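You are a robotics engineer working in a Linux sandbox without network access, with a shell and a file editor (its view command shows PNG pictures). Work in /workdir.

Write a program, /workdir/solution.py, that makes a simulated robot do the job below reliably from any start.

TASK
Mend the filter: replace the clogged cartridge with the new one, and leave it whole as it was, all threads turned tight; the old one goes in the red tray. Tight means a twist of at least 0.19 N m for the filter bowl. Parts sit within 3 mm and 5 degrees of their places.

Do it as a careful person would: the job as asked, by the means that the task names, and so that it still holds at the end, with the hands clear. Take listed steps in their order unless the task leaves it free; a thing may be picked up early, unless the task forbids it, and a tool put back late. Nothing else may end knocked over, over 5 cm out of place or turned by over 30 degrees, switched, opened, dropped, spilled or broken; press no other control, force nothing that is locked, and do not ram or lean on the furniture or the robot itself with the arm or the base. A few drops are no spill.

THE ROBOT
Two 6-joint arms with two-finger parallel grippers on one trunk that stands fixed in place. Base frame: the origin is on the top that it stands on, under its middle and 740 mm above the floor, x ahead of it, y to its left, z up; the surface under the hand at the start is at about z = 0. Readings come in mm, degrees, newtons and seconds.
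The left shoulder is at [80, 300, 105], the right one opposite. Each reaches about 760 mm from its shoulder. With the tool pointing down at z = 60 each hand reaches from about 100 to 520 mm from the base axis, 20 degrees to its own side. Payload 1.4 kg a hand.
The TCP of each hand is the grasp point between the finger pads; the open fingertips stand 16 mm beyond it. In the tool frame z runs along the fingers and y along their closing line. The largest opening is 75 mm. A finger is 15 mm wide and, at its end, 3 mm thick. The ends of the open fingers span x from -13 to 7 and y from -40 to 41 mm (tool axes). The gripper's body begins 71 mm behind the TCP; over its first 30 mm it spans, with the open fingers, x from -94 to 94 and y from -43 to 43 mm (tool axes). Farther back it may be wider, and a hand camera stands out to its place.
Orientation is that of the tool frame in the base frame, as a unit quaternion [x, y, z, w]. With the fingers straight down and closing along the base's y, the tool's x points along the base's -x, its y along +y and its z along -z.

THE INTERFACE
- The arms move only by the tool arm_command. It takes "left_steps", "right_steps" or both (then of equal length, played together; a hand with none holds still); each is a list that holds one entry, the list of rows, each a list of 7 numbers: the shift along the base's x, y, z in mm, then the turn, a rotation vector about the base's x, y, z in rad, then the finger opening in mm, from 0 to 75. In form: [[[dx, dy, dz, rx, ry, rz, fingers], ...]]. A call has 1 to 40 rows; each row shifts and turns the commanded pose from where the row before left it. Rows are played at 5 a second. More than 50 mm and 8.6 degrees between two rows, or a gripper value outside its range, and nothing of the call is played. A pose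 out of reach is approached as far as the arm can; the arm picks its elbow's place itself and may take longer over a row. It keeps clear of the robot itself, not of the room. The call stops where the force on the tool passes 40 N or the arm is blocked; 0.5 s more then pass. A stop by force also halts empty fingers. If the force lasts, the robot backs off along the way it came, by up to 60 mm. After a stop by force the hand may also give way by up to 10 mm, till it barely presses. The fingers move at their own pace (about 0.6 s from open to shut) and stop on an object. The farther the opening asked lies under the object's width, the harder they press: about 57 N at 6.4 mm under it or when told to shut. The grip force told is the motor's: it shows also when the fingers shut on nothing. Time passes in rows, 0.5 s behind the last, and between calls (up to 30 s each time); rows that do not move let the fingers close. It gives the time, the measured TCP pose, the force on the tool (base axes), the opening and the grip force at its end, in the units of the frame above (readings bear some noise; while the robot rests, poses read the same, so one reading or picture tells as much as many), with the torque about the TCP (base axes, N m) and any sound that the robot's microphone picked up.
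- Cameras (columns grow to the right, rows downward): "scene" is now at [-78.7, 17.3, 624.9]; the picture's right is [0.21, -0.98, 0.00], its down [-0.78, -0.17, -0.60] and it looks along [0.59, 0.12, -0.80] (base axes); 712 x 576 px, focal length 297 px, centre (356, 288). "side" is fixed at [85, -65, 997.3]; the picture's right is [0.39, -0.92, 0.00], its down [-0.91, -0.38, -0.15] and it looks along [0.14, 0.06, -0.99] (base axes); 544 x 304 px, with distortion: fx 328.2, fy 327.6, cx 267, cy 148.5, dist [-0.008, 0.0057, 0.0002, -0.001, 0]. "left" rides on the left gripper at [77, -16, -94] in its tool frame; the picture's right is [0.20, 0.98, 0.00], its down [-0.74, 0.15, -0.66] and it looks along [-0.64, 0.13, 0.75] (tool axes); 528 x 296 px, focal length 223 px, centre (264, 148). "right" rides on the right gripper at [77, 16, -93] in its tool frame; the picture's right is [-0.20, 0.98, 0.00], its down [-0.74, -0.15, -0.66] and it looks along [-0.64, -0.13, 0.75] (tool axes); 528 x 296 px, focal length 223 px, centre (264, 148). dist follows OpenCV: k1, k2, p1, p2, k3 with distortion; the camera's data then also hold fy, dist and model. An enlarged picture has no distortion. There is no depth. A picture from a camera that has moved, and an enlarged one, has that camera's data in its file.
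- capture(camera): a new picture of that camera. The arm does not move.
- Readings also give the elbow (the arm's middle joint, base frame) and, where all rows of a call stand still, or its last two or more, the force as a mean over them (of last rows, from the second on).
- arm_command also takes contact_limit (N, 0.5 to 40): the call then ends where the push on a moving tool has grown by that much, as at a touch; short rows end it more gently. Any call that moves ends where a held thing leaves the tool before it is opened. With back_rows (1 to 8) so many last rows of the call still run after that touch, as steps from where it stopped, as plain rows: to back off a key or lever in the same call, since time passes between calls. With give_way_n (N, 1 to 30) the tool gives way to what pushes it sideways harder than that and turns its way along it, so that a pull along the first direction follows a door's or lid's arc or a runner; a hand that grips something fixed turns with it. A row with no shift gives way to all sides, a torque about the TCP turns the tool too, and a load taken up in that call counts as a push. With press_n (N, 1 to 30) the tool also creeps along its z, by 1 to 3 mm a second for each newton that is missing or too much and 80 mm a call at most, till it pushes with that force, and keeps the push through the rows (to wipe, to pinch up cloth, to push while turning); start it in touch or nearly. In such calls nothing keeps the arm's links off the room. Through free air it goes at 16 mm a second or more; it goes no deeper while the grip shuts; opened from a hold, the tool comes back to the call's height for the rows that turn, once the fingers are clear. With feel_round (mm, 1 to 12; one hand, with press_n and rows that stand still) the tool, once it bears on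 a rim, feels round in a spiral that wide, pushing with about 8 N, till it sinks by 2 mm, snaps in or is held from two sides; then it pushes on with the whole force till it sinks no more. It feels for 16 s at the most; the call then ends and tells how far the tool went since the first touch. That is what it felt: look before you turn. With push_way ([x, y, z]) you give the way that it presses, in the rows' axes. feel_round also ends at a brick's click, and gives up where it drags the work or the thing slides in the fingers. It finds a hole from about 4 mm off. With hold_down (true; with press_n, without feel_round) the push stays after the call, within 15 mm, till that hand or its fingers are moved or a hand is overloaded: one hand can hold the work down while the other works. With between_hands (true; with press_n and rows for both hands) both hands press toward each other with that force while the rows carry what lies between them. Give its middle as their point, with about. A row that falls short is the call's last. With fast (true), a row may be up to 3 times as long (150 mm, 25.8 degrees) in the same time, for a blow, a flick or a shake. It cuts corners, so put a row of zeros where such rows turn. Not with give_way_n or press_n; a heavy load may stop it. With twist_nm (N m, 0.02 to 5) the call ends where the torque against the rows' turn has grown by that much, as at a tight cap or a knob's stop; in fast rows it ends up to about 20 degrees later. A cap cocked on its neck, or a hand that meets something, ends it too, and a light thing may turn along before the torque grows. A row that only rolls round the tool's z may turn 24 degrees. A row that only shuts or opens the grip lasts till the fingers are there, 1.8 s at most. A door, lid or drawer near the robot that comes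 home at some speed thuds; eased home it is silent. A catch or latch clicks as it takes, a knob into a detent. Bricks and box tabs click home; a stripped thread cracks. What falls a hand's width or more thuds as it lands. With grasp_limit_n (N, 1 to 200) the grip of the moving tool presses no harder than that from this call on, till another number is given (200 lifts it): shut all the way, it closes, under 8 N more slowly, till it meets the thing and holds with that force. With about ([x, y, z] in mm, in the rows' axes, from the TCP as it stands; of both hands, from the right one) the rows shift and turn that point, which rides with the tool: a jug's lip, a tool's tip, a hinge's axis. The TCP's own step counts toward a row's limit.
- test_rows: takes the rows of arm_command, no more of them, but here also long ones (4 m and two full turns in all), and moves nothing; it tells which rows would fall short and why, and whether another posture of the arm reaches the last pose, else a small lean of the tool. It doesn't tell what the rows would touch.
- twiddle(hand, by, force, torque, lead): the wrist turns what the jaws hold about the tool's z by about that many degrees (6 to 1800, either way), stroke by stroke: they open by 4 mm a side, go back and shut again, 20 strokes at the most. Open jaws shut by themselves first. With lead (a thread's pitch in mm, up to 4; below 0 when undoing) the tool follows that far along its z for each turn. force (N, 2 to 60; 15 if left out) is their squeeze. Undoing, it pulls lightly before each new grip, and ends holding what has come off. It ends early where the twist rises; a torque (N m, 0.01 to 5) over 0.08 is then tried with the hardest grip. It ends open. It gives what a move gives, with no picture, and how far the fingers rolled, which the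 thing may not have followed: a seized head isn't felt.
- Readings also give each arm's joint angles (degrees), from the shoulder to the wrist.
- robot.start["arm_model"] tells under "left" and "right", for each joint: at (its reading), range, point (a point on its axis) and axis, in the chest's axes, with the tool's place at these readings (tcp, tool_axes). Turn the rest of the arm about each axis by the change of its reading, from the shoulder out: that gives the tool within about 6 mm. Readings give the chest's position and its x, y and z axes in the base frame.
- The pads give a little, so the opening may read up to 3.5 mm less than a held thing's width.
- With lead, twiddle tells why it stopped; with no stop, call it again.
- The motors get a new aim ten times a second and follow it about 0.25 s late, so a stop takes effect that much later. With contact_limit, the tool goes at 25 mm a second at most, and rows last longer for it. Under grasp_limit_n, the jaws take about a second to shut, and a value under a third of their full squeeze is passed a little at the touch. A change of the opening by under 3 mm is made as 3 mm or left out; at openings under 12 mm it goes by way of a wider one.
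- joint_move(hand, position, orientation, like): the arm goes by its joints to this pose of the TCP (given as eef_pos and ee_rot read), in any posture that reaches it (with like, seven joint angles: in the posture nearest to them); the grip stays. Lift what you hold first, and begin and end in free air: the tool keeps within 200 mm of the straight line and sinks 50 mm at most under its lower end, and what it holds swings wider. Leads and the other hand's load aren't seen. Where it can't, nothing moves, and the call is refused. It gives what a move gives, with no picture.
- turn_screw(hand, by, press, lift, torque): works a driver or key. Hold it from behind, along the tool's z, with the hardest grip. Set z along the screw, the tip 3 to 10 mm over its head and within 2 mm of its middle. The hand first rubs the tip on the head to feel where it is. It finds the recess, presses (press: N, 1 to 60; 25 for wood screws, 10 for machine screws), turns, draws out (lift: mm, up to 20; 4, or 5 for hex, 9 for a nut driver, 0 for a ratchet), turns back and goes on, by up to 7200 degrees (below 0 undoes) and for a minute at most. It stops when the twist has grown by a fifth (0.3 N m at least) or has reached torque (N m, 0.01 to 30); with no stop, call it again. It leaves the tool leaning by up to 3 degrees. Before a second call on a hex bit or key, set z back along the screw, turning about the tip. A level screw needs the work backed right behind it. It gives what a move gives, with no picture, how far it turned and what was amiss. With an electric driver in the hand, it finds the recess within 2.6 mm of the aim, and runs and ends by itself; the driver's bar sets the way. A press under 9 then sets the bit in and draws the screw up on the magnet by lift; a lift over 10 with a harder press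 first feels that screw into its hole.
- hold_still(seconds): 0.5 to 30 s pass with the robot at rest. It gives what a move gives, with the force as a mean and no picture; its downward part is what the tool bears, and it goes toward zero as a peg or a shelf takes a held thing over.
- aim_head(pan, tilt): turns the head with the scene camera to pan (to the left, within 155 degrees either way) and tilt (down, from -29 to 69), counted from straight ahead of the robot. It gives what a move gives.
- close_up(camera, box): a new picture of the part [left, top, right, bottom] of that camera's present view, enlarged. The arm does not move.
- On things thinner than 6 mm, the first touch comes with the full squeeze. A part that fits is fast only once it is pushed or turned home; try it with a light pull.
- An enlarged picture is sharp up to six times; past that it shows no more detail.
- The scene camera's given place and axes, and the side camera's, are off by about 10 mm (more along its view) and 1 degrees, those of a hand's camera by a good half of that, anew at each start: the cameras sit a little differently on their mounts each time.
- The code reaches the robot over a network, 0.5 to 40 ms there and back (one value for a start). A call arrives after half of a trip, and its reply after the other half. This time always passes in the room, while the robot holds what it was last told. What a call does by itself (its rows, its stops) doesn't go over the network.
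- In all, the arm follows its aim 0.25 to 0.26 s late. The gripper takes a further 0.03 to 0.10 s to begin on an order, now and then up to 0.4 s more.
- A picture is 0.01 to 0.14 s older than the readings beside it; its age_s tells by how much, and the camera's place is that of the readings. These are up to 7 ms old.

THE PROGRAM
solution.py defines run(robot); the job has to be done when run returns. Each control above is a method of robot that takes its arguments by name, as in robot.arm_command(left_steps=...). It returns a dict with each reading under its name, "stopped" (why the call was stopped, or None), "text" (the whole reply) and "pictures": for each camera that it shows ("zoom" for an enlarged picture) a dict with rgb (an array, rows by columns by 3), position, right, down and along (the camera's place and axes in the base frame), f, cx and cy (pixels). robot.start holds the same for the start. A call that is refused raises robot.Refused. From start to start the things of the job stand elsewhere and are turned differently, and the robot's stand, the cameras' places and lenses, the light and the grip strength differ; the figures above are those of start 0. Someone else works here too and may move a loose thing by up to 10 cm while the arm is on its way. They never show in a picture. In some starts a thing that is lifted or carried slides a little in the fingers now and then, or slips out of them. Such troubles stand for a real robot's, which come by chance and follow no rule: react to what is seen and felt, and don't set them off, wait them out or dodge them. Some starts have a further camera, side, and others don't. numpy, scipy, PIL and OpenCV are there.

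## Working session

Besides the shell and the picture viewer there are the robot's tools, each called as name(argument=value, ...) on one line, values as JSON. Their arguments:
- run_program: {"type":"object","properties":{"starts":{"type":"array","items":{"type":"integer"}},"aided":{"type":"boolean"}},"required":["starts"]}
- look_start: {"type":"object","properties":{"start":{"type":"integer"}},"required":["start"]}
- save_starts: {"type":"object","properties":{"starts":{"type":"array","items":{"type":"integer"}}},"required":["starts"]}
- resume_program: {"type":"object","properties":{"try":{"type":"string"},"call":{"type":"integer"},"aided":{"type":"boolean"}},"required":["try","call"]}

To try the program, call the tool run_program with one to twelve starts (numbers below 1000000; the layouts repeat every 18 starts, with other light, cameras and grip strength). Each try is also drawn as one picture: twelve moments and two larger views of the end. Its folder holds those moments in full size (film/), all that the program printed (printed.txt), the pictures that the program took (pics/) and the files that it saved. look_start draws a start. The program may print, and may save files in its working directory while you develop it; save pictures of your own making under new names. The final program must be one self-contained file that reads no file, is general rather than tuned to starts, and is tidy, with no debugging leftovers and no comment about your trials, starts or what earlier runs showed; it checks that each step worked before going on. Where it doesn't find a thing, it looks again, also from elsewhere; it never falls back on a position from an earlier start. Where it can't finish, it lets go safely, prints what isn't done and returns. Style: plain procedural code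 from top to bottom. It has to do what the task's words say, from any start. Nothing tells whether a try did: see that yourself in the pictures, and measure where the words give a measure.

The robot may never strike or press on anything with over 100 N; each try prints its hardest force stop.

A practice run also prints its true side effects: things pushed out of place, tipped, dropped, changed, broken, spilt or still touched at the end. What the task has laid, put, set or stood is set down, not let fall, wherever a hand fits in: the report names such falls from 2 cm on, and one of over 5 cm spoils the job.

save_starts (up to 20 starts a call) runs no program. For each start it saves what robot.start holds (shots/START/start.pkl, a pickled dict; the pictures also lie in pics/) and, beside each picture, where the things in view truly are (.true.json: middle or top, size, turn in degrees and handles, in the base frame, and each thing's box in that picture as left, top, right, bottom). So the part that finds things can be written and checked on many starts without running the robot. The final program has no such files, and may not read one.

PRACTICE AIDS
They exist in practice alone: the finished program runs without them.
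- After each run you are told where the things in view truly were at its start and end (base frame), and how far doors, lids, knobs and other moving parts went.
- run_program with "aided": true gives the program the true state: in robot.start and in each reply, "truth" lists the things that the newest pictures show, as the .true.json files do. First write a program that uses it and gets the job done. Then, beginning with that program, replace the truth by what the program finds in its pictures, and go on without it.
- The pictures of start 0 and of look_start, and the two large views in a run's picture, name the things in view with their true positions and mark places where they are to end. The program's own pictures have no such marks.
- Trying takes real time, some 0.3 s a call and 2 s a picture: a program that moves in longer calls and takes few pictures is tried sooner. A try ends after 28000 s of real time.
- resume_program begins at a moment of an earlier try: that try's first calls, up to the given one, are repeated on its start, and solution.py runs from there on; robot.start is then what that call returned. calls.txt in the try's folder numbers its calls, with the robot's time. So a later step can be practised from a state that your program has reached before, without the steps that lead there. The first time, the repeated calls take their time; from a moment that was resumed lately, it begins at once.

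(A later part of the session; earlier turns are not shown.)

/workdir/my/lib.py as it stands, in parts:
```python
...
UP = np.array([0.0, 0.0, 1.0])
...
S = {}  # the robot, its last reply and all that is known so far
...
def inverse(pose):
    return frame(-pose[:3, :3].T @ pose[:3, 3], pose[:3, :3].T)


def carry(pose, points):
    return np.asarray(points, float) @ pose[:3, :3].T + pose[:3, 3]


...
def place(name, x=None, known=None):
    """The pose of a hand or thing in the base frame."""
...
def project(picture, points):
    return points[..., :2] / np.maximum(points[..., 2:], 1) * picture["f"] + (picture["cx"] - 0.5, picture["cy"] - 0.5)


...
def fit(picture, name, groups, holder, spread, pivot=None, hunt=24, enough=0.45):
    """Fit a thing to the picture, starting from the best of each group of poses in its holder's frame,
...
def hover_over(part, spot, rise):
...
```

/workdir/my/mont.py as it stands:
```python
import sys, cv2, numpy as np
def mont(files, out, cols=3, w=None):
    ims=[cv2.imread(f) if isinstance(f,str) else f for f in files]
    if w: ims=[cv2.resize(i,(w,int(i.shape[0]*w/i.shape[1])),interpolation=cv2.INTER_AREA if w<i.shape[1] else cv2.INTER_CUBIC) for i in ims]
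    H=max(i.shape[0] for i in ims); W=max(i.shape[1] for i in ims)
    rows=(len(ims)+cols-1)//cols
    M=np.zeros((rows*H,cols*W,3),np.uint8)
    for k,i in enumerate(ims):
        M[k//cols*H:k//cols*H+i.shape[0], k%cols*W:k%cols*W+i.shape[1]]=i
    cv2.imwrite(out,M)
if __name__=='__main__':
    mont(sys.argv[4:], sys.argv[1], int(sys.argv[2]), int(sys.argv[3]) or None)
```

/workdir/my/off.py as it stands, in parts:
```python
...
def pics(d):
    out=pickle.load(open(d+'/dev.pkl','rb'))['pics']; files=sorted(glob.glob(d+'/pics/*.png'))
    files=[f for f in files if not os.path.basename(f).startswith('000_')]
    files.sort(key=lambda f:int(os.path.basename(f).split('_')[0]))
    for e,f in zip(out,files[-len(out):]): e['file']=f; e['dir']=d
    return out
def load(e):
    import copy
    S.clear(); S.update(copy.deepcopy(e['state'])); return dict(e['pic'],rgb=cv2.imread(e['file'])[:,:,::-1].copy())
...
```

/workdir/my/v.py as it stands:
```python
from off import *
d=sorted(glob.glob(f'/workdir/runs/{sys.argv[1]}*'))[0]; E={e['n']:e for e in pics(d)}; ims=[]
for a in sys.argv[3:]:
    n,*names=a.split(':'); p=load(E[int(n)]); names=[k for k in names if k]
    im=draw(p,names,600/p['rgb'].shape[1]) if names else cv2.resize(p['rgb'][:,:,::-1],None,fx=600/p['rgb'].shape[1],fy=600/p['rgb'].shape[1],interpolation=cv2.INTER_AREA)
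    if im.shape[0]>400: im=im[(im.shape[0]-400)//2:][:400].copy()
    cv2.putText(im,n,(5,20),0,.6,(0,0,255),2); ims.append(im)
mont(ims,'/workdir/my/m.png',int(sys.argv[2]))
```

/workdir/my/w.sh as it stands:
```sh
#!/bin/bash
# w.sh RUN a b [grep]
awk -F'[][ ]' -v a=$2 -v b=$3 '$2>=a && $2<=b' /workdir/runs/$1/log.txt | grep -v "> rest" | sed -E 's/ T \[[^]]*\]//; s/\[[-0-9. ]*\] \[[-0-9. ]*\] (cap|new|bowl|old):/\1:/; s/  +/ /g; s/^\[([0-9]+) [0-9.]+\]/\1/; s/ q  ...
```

View /workdir/my/m.png

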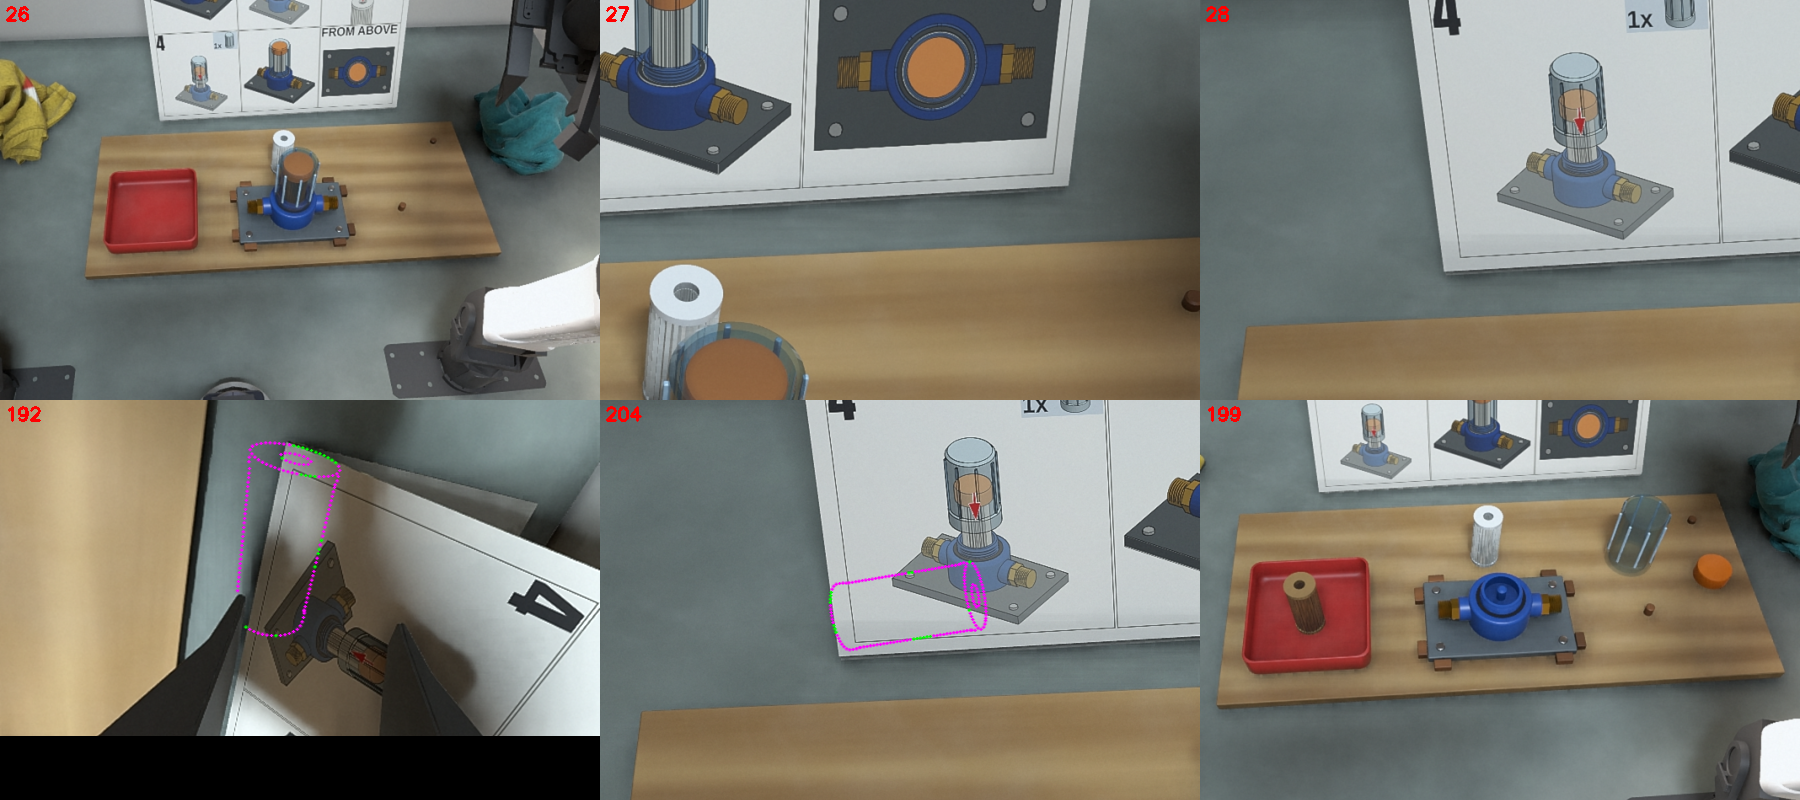

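```bash
cd /workdir/my; python3 - <<'E'
from off import *
ims=[]
def crop(d,n,c,r=70):
    E={e['n']:e for e in pics('/workdir/runs/'+d)}; e=E[min(E,key=lambda k:abs(k-n))]; p=load(e)
    print(d,e['n'],e['pic']['camera'],e['stack'][-2:],{k:(v['centre'],v['tilt']) for k,v in e['truth'].items() if any(w in k for w in('cart','cap','bowl'))})
    im=p['rgb'][:,:,::-1]
    if c is not None:
        u,v=project(p,carry(inverse(place(p['camera'])),c)).astype(int); im=im[max(v-r,0):v+r,max(u-int(1.5*r),0):u+int(1.5*r)]
    s=600/im.shape[1]; im=cv2.resize(im,None,fx=s,fy=s,interpolation=cv2.INTER_CUBIC); ims.append(im[:400].copy())
for d,a,b in(('041_start211',143,162),('041_start212',171,222),('041_start209',198,226)):
    print(d,[(e['n'],e['pic']['camera'][:1],e['stack'][-1]) for e in pics('/workdir/runs/'+d) if a<=e['n']<=b])
crop('041_start211',151,(320,0,58),80); crop('041_start211',155,None)
crop('041_start212',179,None); crop('041_start212',217,None)
crop('041_start209',197,None); crop('041_start209',208,None)
mont(ims,'/workdir/my/m.png',3)
E
```

```text
041_start211 [(146, 's', 'take_stock'), (147, 's', 'find_tray'), (148, 's', 'look_at'), (149, 's', 'look_at'), (150, 's', 'look_on_head'), (151, 's', 'find_part'), (153, 'l', 'look'), (154, 'l', 'look_on_head'), (155, 'l', 'find_part'), (156, 'l', 'look_at'), (159, 'r', 'look'), (160, 'r', 'look_on_head'), (161, 'r', 'find_part')]
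041_start212 [(175, 's', 'take_stock'), (176, 's', 'find_tray'), (177, 's', 'look_at'), (178, 's', 'look_at'), (179, 's', 'look_on_head'), (180, 's', 'find_part'), (181, 's', 'look_at'), (182, 's', 'look_at'), (183, 's', 'look_at'), (186, 'r', 'look'), (187, 'r', 'look_at'), (197, 'r', 'look_in_hand'), (199, 'r', 'look'), (200, 'r', 'look_in_hand'), (212, 'r', 'look'), (213, 'r', 'look_on_head'), (216, 'r', 'look'), (217, 'r', 'look_at')]
041_start209 [(201, 'r', 'look_in_hand'), (207, 's', 'take_stock'), (208, 's', 'find_tray'), (209, 's', 'look_at'), (210, 's', 'look_on_head'), (211, 's', 'find_part'), (212, 's', 'look_at'), (213, 's', 'look_at'), (215, 'l', 'look'), (216, 'l', 'look_on_head'), (217, 'l', 'find_part'), (220, 'r', 'look'), (221, 'r', 'look_on_head'), (222, 'r', 'find_part'), (223, 'r', 'look_at'), (224, 'r', 'look_at'), (226, 's', 'take_stock')]
041_start211 151 scene ['search', 'find_part'] {'new cartridge': ([150.0, -200.0, 16.0], 90), 'centring cap': ([300.0, -16.0, 83.0], 44), 'filter bowl': ([378.0, -215.0, 53.0], 0), 'clogged cartridge': ([320.0, -1.0, 58.0], 44)}
041_start211 155 left camera ['search', 'find_part'] {'new cartridge': ([150.0, -200.0, 16.0], 90), 'centring cap': ([300.0, -16.0, 83.0], 44), 'filter bowl': ([378.0, -215.0, 53.0], 0), 'clogged cartridge': ([320.0, -1.0, 58.0], 44)}
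041_start212 179 scene ['find_part', 'look_on_head'] {'new cartridge': ([242.0, -97.0, 47.0], 0), 'centring cap': ([401.0, -1.0, 20.0], 180), 'filter bowl': ([328.0, -191.0, 53.0], 0), 'clogged cartridge': ([308.0, 254.0, 51.0], 180)}
041_start212 217 right camera ['pick', 'look_at'] {'new cartridge': ([300.0, 49.0, 91.0], 0), 'centring cap': ([401.0, -1.0, 20.0], 180), 'filter bowl': ([328.0, -191.0, 53.0], 0), 'clogged cartridge': ([308.0, 254.0, 51.0], 180)}
041_start209 201 right camera ['fit_part', 'look_in_hand'] {'new cartridge': ([386.0, -162.0, 74.0], 1), 'centring cap': ([245.0, -270.0, 20.0], 0), 'filter bowl': ([40.0, -89.0, 28.0], 90), 'clogged cartridge': ([308.0, 206.0, 51.0], 180)}
041_start209 208 scene ['search', 'find_tray'] {'new cartridge': ([508.0, -88.0, 16.0], 90), 'centring cap': ([245.0, -270.0, 20.0], 0), 'filter bowl': ([40.0, -89.0, 28.0], 90), 'clogged cartridge': ([308.0, 206.0, 51.0], 180)}
```

View /workdir/my/m.png

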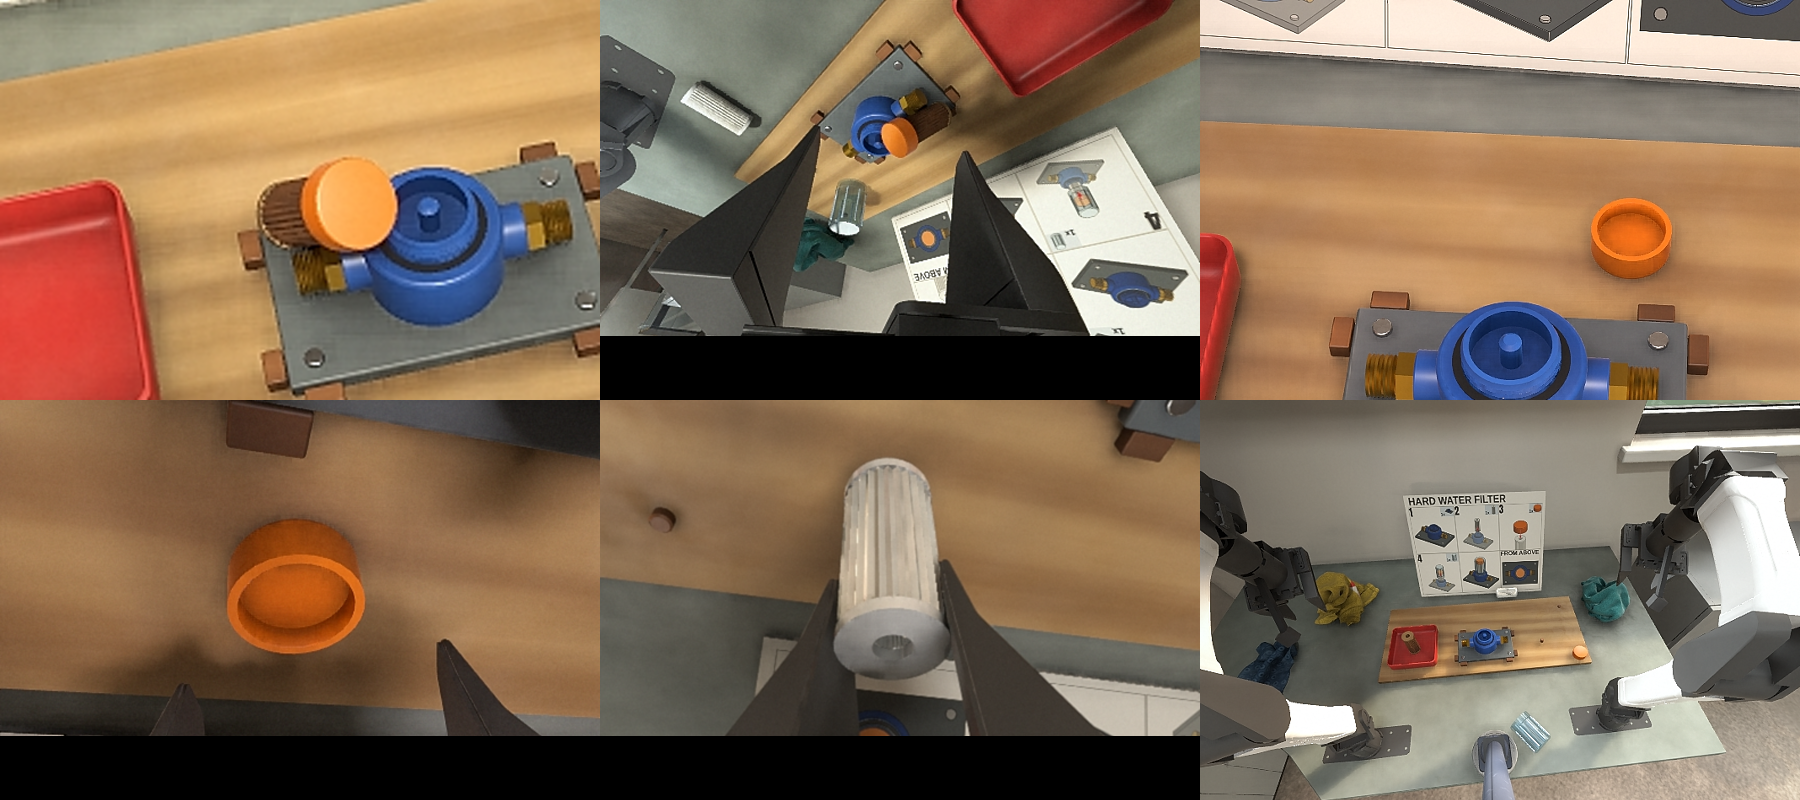

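```bash
cd /workdir/my; python3 - <<'E'
from off import *
last=None
for e in pics('/workdir/runs/041_start209'):
    t=e['truth'].get('filter bowl')
    if 100<e['n']<205: print(e['n'],e['pic']['camera'][:1],e['stack'][-2:],t and (t['centre'],t['tilt']))
E
./w.sh 041_start209 108 128 . 210 | grep -v "share 0.[0-4]"
```

```text
101 r ['leave_bowl', 'look'] ([301.0, 0.0, 107.0], 0)
104 r ['pick', 'look'] ([301.0, 0.0, 107.0], 0)
105 r ['pick', 'look_on_head'] ([301.0, 0.0, 107.0], 0)
113 r ['remove_bowl', 'look_in_hand'] ([300.0, -1.0, 187.0], 1)
115 r ['set_down', 'look'] ([331.0, -239.0, 82.0], 1)
116 r ['set_down', 'look_in_hand'] ([331.0, -239.0, 82.0], 1)
124 r ['let_go', 'look'] ([332.0, -240.0, 53.0], 0)
125 r ['set_down', 'look_at'] ([332.0, -240.0, 53.0], 0)
128 r ['pick', 'look'] ([332.0, -240.0, 53.0], 0)
129 r ['pick', 'look_on_head'] ([332.0, -240.0, 53.0], 0)
136 r ['remove_cap', 'look_on_head'] ([332.0, -240.0, 53.0], 0)
137 r ['meet', 'look_in_hand'] ([332.0, -240.0, 53.0], 0)
141 r ['meet', 'look_in_hand'] ([332.0, -240.0, 53.0], 0)
145 l ['pull_apart', 'meet'] ([332.0, -240.0, 53.0], 0)
148 l ['pull_apart', 'meet'] ([332.0, -240.0, 53.0], 0)
163 l ['set_down', 'look'] ([332.0, -240.0, 53.0], 0)
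164 l ['discard_old', 'set_down'] ([332.0, -240.0, 53.0], 0)
165 l ['set_down', 'look_in_hand'] ([332.0, -240.0, 53.0], 0)
173 l ['let_go', 'look'] ([40.0, -89.0, 28.0], 90)
174 l ['set_down', 'look_at'] ([40.0, -89.0, 28.0], 90)
177 r ['set_down', 'look'] ([40.0, -89.0, 28.0], 90)
178 r ['set_down', 'look_in_hand'] ([40.0, -89.0, 28.0], 90)
186 r ['let_go', 'look'] ([40.0, -89.0, 28.0], 90)
187 r ['set_down', 'look_at'] ([40.0, -89.0, 28.0], 90)
190 r ['pick', 'look'] ([40.0, -89.0, 28.0], 90)
191 r ['pick', 'look_at'] ([40.0, -89.0, 28.0], 90)
201 r ['fit_part', 'look_in_hand'] ([40.0, -89.0, 28.0], 90)
108 reach(1) right at [298. -7.6 138.4] off [0.2 0.3 0.5] [-0.3 0.1 0.1] F [1.2, 3.3, 0.8] w 74.5 0.1
109 reach(1) right at [297.7 -8. 134.6] off [-0.1 -0.1 0.7] [-0.3 0.1 0.1] F [0.6, -0.1, -0.8] w 74.5 0.1
110 set_fingers(1) right at [297.2 -7. 133.7] off [-0.5 0.8 -0.2] [0.2 0.1 0.3] F [-2.0, -1.6, 0.1] w 54.6 29.0
113 observe 113 right ['bowl'] share 0.69 bowl: est [ 0.2 -3.1 184.7] tilt 0.9 ERR [ 1.2 -2.1 -2.3] true tilt 1
113 observe 113 right ['bowl'] share 0.69 bowl: est [ 0.1 -3.2 184.9] tilt 0.8 ERR [ 1.1 -2.2 -2.1] true tilt 1
113 > park bowl
113 > set_down bowl board
115 observe 115 right ['head', 'board'] share 0.92 [0.6 1.4 0.2] [ 0.1 -0.4 0.1]
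116 observe 116 right ['bowl'] share 0.86 bowl: est [ 31.6 -238.7 79.1] tilt 0.5 ERR [ 1.6 0.3 -2.9] true tilt 1
116 observe 116 right ['bowl'] share 0.86 bowl: est [ 31.8 -238.7 78.8] tilt 0.5 ERR [ 1.8 0.3 -3.2] true tilt 1
117 reach(1) right at [ 323.8 -246.7 91.2] off [-1.9 -1.5 0.1] [-0.3 0. 0.8] F [0.1, -0.2, 0.6] w 54.6 29.5
119 reach(2) right at [ 325.1 -244.4 82.2] off [-0.6 0.9 -0.9] [ 0. -0.1 0.2] F [-0.1, 0.5, 0.9] w 54.6 28.7
120 press(1) right at [ 323.7 -246.1 80. ] off [-1.9 -0.9 -3.1] [-0.1 0.4 0.1] F [-1.2, 0.2, 2.0] w 54.6 29.2
121 press(1) right at [ 324. -245.6 80.3] off [-1.6 -0.4 -2.8] [-0.1 0.5 0.1] F [-0.1, 0.8, -0.5] w 54.6 29.1
122 set_fingers(1) right at [ 324. -245.6 80.3] off [-1.6 -0.4 -2.8] [-0.1 0.5 -0. ] F [-0.4, 0.4, -0.3] w 74.5 0.1
124 observe 124 right ['head', 'board'] share 0.99 [-0.4 0.1 -0.6] [ 0.1 0.1 -0.2]
125 observe 125 right ['bowl'] share 0.91 bowl: est [ 31.5 -239.3 52.2] tilt 0.1 ERR [ 0.5 0.7 -0.8] true tilt 0
125 > remove_cap
125 > pick cap 45
126 set_fingers(1) right at [ 325.1 -245.5 125.1] off [ 0.3 -0.1 -2.8] [-0.1 0.2 0.1] F [0.1, -0.2, -0.9] w 65.8 0.1
128 observe 128 right ['head', 'board'] share 0.93 [ 0.5 -0.4 0.5] [ 0. -0.1 -0.1]
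```

```bash
cd /workdir/my; ./w.sh 041_start209 156 178 . 200 | grep -v "share 0.[0-4]"; sed -n '160,176p' ../runs/041_start209/calls.txt | cut -c1-140; python3 - <<'E'
from off import *
for e in pics('/workdir/runs/041_start209'):
    if e['n'] in (163,165,173):
        load(e); print(e['n'],'right at',place('right')[:3,3],'z',place('right')[:3,2],{k:v['centre'] for k,v in e['truth'].items() if 'cap' in k or 'bowl' in k})
E
python3 v.py 041_start209 3 163 164 173
```

```text
161 > discard_old
161 > set_down old tray
163 observe 163 left ['head', 'board'] share 0.89 [ 2.5 -1.5 0.8] [-0.5 -0.7 -0.2]
164 observe 164 left ['tray'] share 0.95 [-0.1 0.1 0.6] [0.1 0. 0. ]
165 observe 165 left ['old'] share 0.63 old: est [ 6.3 204.6 83.9] tilt 174.5 ERR [-2.7 0.6 1.9] true tilt 178
166 reach(1) left at [311.4 201.5 82.7] off [-2.6 1.4 -0.4] [0.2 0. 0.2] F [-1.3, 0.3, -0.2] w 30.8 50.2
168 reach(2) left at [313.7 200.5 75.9] off [-0.3 0.4 0.8] [ 0.1 -0.3 0.1] F [-2.2, 1.6, 1.0] w 30.8 49.9
169 press(1) left at [313.7 200.5 75.7] off [-0.3 0.4 0.6] [-0. -0.1 0.1] F [-1.3, 0.2, 5.0] w 30.8 49.9
170 press(1) left at [313.8 200.6 76. ] off [-0.2 0.5 0.9] [ 0.1 -0.3 0.3] F [-0.8, -0.4, 2.2] w 30.8 50.6
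171 set_fingers(1) left at [313.4 200.6 75.7] off [-0.6 0.5 0.6] [ 0.1 -0. 0.1] F [-0.7, 0.6, 0.8] w 57.7 0.0
173 observe 173 left ['head', 'board'] share 0.91 [-0.4 -0.3 -0.1] [-0.1 0. -0.2]
174 observe 174 left ['old'] share 0.92 old: est [ 7.1 207.6 51.1] tilt 180.0 ERR [0.1 1.6 0.1] true tilt 180
174 > park cap
174 > set_down cap board
177 observe 177 right ['head', 'board'] share 1.00 [-1.8 0.5 0.8] [0.2 0.1 0.1]
178 observe 178 right ['cap'] share 1.00 cap: est [ -58.3 -269.7 50.1] tilt 0.7 ERR [-0.3 1.3 0.1] true tilt 0
178 observe 178 right ['cap'] share 1.00 cap: est [ -58. -269.9 49.7] tilt 1.3 ERR [-0. 1.1 -0.3] true tilt 0
160 233.2 s arm_command
161 234.5 s arm_command
162 240.5 s arm_command
163 240.5 s capture
164 240.6 s capture
165 240.7 s close_up
166 242.1 s arm_command
167 242.8 s arm_command
168 243.5 s arm_command
169 244.3 s arm_command
170 245.0 s arm_command
171 246.1 s arm_command
172 247.2 s arm_command
173 247.3 s capture
174 247.4 s close_up
175 249.8 s arm_command
176 256.0 s arm_command
163 right at [216.4 -77.  218.7] z [ 0.2  1.  -0. ] {'centring cap': [223.0, -60.0, 220.0], 'filter bowl': [332.0, -240.0, 53.0]}
165 right at [216.4 -77.1 219. ] z [ 0.2  1.  -0. ] {'centring cap': [223.0, -60.0, 220.0], 'filter bowl': [332.0, -240.0, 53.0]}
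173 right at [216.4 -77.3 218.8] z [ 0.2  1.  -0. ] {'centring cap': [223.0, -60.0, 220.0], 'filter bowl': [40.0, -89.0, 28.0]}
```

```bash
cd /workdir/my; ./w.sh 041_start214 328 352 . 330 | grep -v "share 0.[0-4]" | grep -v "rest \|take_stock"| head -24; echo; ./w.sh 041_start219 196 210 . 200 | head -20
```

```text
328 observe 328 right ['cap'] share 0.93 cap: est [ 0.4 -1. 126.3] tilt 0.1 ERR [0.4 0. 0.3] true tilt 0
328 observe 328 right ['cap'] share 0.97 cap: est [ 0.3 -1. 126.5] tilt 0.1 ERR [ 0.3 -0. 0.5] true tilt 0
328 observe 328 right ['cap'] share 0.97 cap: est [ 0.3 -1. 126.6] tilt 0.2 ERR [ 0.3 -0. 0.6] true tilt 0
328 > fit_part bowl 66
328 > stand_up bowl
328 > pick bowl 30
329 set_fingers(1) right at [ 243.3 -105.8 165.9] off [-0.3 -2.2 0.2] [ 0.2 0.3 -0.1] F [-0.7, 0.3, -0.3] w 74.9 0.0
331 observe 331 right ['head', 'board'] share 0.89 [0.6 1.3 0.8] [ 0. -0.3 0.2]
332 observe 332 right ['bowl'] share 0.57 bowl: est [ -40.2 -271.2 52.3] tilt 0.7 ERR [-0.2 0.8 -0.7] true tilt 0
334 reach(2) right at [ 201.5 -371.5 118.2] off [0.3 0.4 0.8] [-0.1 -0.1 0.3] F [0.1, -0.1, 1.0] w 74.9 0.1
336 reach(2) right at [ 200.3 -371.7 83.5] off [-0.9 0.3 -0.9] [-0.2 0.2 0.1] F [0.2, -1.1, -0.5] w 74.9 0.0
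338 reach(2) right at [ 201.1 -372.3 79.6] off [-0.1 -0.4 -0.8] [0.3 0.1 0.1] F [0.3, 0.6, -0.1] w 74.9 0.1
339 set_fingers(1) right at [ 201.1 -372.4 79.6] off [-0.1 -0.5 -0.8] [0.3 0.1 0.1] F [-0.2, -0.2, 0.1] w 54.7 30.4
341 observe 341 right ['bowl'] share 0.60 bowl: est [ -42.1 -270.9 80.1] tilt 1.5 ERR [0.9 2.1 0.1] true tilt 0
341 observe 341 right ['bowl'] share 0.60 bowl: est [ -42.2 -270.7 80.4] tilt 1.3 ERR [0.8 2.3 0.4] true tilt 0
342 TEXT ["right hand out of reach, approached as far as the arm can: row 22 (row 22: the arm can't take that pose from this posture; short by 12.0 mm and 4.0 degrees)"]
342 TROUBLE out of reach
343 > park bowl
343 > set_down bowl board
344 TEXT ['right hand out of reach, approached as far as the arm can: row 3 (row 3: joint 4 at its end (1 is at the shoulder); short by 20.0 mm and 4.0 degrees)']
344 TROUBLE out of reach
345 > park bowl
345 > set_down bowl board
346 TEXT ["right hand out of reach, approached as far as the arm can: row 2 (row 2: the arm can't take that pose from this posture; short by 20.0 mm and 3.0 degrees)"]

196 set_fingers(1) left at [172.7 -81.2 23.9] off [-0.3 0.3 -0.8] [ 0.1 0.1 -0.2] F [0.4, -0.9, 1.0] w 30.6 25.6
197 > meet left new
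198 observe 198 left ['new'] share 0.88 new: est [-149.2 -80.2 58.3] tilt 90.0 ERR [-3.2 0.8 1.3] true tilt 90
201 reach(2) left at [252.4 -6.1 204.7] off [ 0.4 -0.1 -0.3] [ 0.4 -0.1 0.1] F [0.5, -0.2, -0.2] w 30.6 25.4
202 observe 202 left ['new'] share 0.80 new: est [-63.6 -23.6 206.9] tilt 120.1 ERR [-1.6 0.4 0.9] true tilt 60
202 observe 202 left ['new'] share 0.54 new: est [-65.5 -26.2 206.9] tilt 107.6 ERR [-3.5 -2.2 0.9] true tilt 60
203 set_fingers(1) right at [ 282.5 -359.8 238.3] off [ 0.3 -0.6 -1.8] [-0.1 -0.2 -0.6] F [0.0, 0.6, -0.4] w 74.9 0.1
205 reach(1) right at [171.4 -70.5 243. ] off [ 1.4 1.6 -0.7] [-0.3 0.4 0.1] F [-0.8, 0.4, 0.8] w 74.9 0.1
206 observe 206 right ['new'] share 0.18 new: est [-63.6 -23.5 206.8] tilt 120.2 ERR [-1.6 0.5 0.8] true tilt 60
207 reach(1) right at [197.5 -53.8 233. ] off [1.5 0.1 1.8] [ 0.3 0.1 -0.2] F [-1.0, 0.1, 1.2] w 74.9 0.0
208 observe 208 right ['new'] share 0.39 new: est [-63.6 -23.5 206.8] tilt 120.2 ERR [-1.6 0.5 0.8] true tilt 60
208 TROUBLE the other hand does not see the new cartridge
208 > take_stock
210 > park new
210 > set_down new board
```

```bash
cd /workdir/my; python3 - <<'E'
from off import *
d='/workdir/runs/041_start214'
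st=pickle.load(open(d+'/dev.pkl','rb'))['states']
for k in st:
    if 327<k[0]<350:
        s=st[k]; print(k,s['right']['joints'],s['right']['goal'])
print(s['right']['range'].T)
E=[e for e in pics(d) if e['n']==341][0]; load(E)
G=fit.__globals__
def dr(paths,pace=1,**k):
    print('from',S['right']['joints']); print(np.array(paths['right']))
G['drive']=dr; G['rest']=lambda h:None
hover_over('bowl',carry(place('head'),66*UP),80)
E
./w.sh 041_start214 346 369 . 260 | grep -v "share\|rest \|take_stock"| head; python3 v.py 041_start219 2 206 206:new 208 208:new
```

```text
(328, 'fit_part') [48.3 -0.2 93.9 73.3 92.9  3.6] [48.6  0.1 93.7 73.1 93.2  3.9]
(328, 'stand_up') [48.3 -0.2 93.9 73.3 92.9  3.6] [48.6  0.1 93.7 73.1 93.2  3.9]
(328, 'pick') [48.3 -0.2 93.9 73.3 92.9  3.6] [48.6  0.1 93.7 73.1 93.2  3.9]
(341, 'rest') [-26.1 -30.  129.3  64.8  99.   23.2] [-25.9 -30.2 128.7  65.1  99.1  23.3]
(342, 'take_stock') [-12.4 -64.8 116.3  69.5  89.8  12.9] [-12.4 -64.8 116.3  69.5  89.8  12.9]
(343, 'park') [ -9.5 -64.1 101.9  82.7  92.   14.2] [ -8.8 -64.3 102.2  83.2  92.8  14.8]
(344, 'take_stock') [ -4.4 -57.6 105.8  79.4  98.2  16.2] [ -4.4 -57.6 105.8  79.4  98.2  16.2]
(345, 'park') [-10.2 -57.3 101.4  83.2  93.7  13.1] [ -7.7 -57.1 100.7  83.8  95.5  14.2]
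(346, 'take_stock') [-18.  -56.2 102.8  82.   87.9   8.6] [-18.  -56.2 102.8  82.   87.9   8.6]
(347, 'park') [-18.1 -55.6 100.7  83.9  88.2   8.9] [-15.6 -55.9 100.3  84.2  89.8  10.2]
[[-148.  -88.    2.  -88.    2. -118.]
 [ 173.  118.  175.   88.  178.  118.]]
from [-26.1 -30.  129.3  64.8  99.   23.2]
[[-26.1 -90.5 129.3  64.8  99.   23.2]
 [ 11.3 -47.6 107.2  71.8  96.3  13.6]
 [ 48.7  -4.8  85.2  78.8  93.7   4.1]
 [ 48.7  -2.3  85.2  78.8  93.7   4.1]]
346 TEXT ["right hand out of reach, approached as far as the arm can: row 2 (row 2: the arm can't take that pose from this posture; short by 20.0 mm and 3.0 degrees)"]
346 TROUBLE out of reach
347 > park bowl
347 > set_down bowl board
351 reach(1) right at [ 216.5 -370. 89.8] off [2.2 0.6 1.2] [0.1 0.2 0.1] F [0.6, -0.8, 1.0] w 54.7 30.1
353 reach(2) right at [ 215.4 -370.5 80.4] off [ 1.2 0.1 -0.2] [-0.2 0.1 -0.1] F [0.8, 0.0, 0.8] w 54.7 30.2
354 press(1) right at [ 214.3 -370.2 80.2] off [ 0. 0.4 -0.4] [ 0. -0.1 0.1] F [0.3, -0.9, 2.9] w 54.7 30.0
355 press(1) right at [ 214.2 -371.4 80.2] off [-0. -0.8 -0.4] [ 0.1 -0.2 -0.1] F [0.8, 2.0, 1.0] w 54.7 30.4
356 set_fingers(1) right at [ 214.1 -371.4 79.4] off [-0.1 -0.8 -1.2] [ 0.1 -0.1 -0.3] F [-0.1, 0.0, 0.0] w 74.9 0.0
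361 > search tray
```

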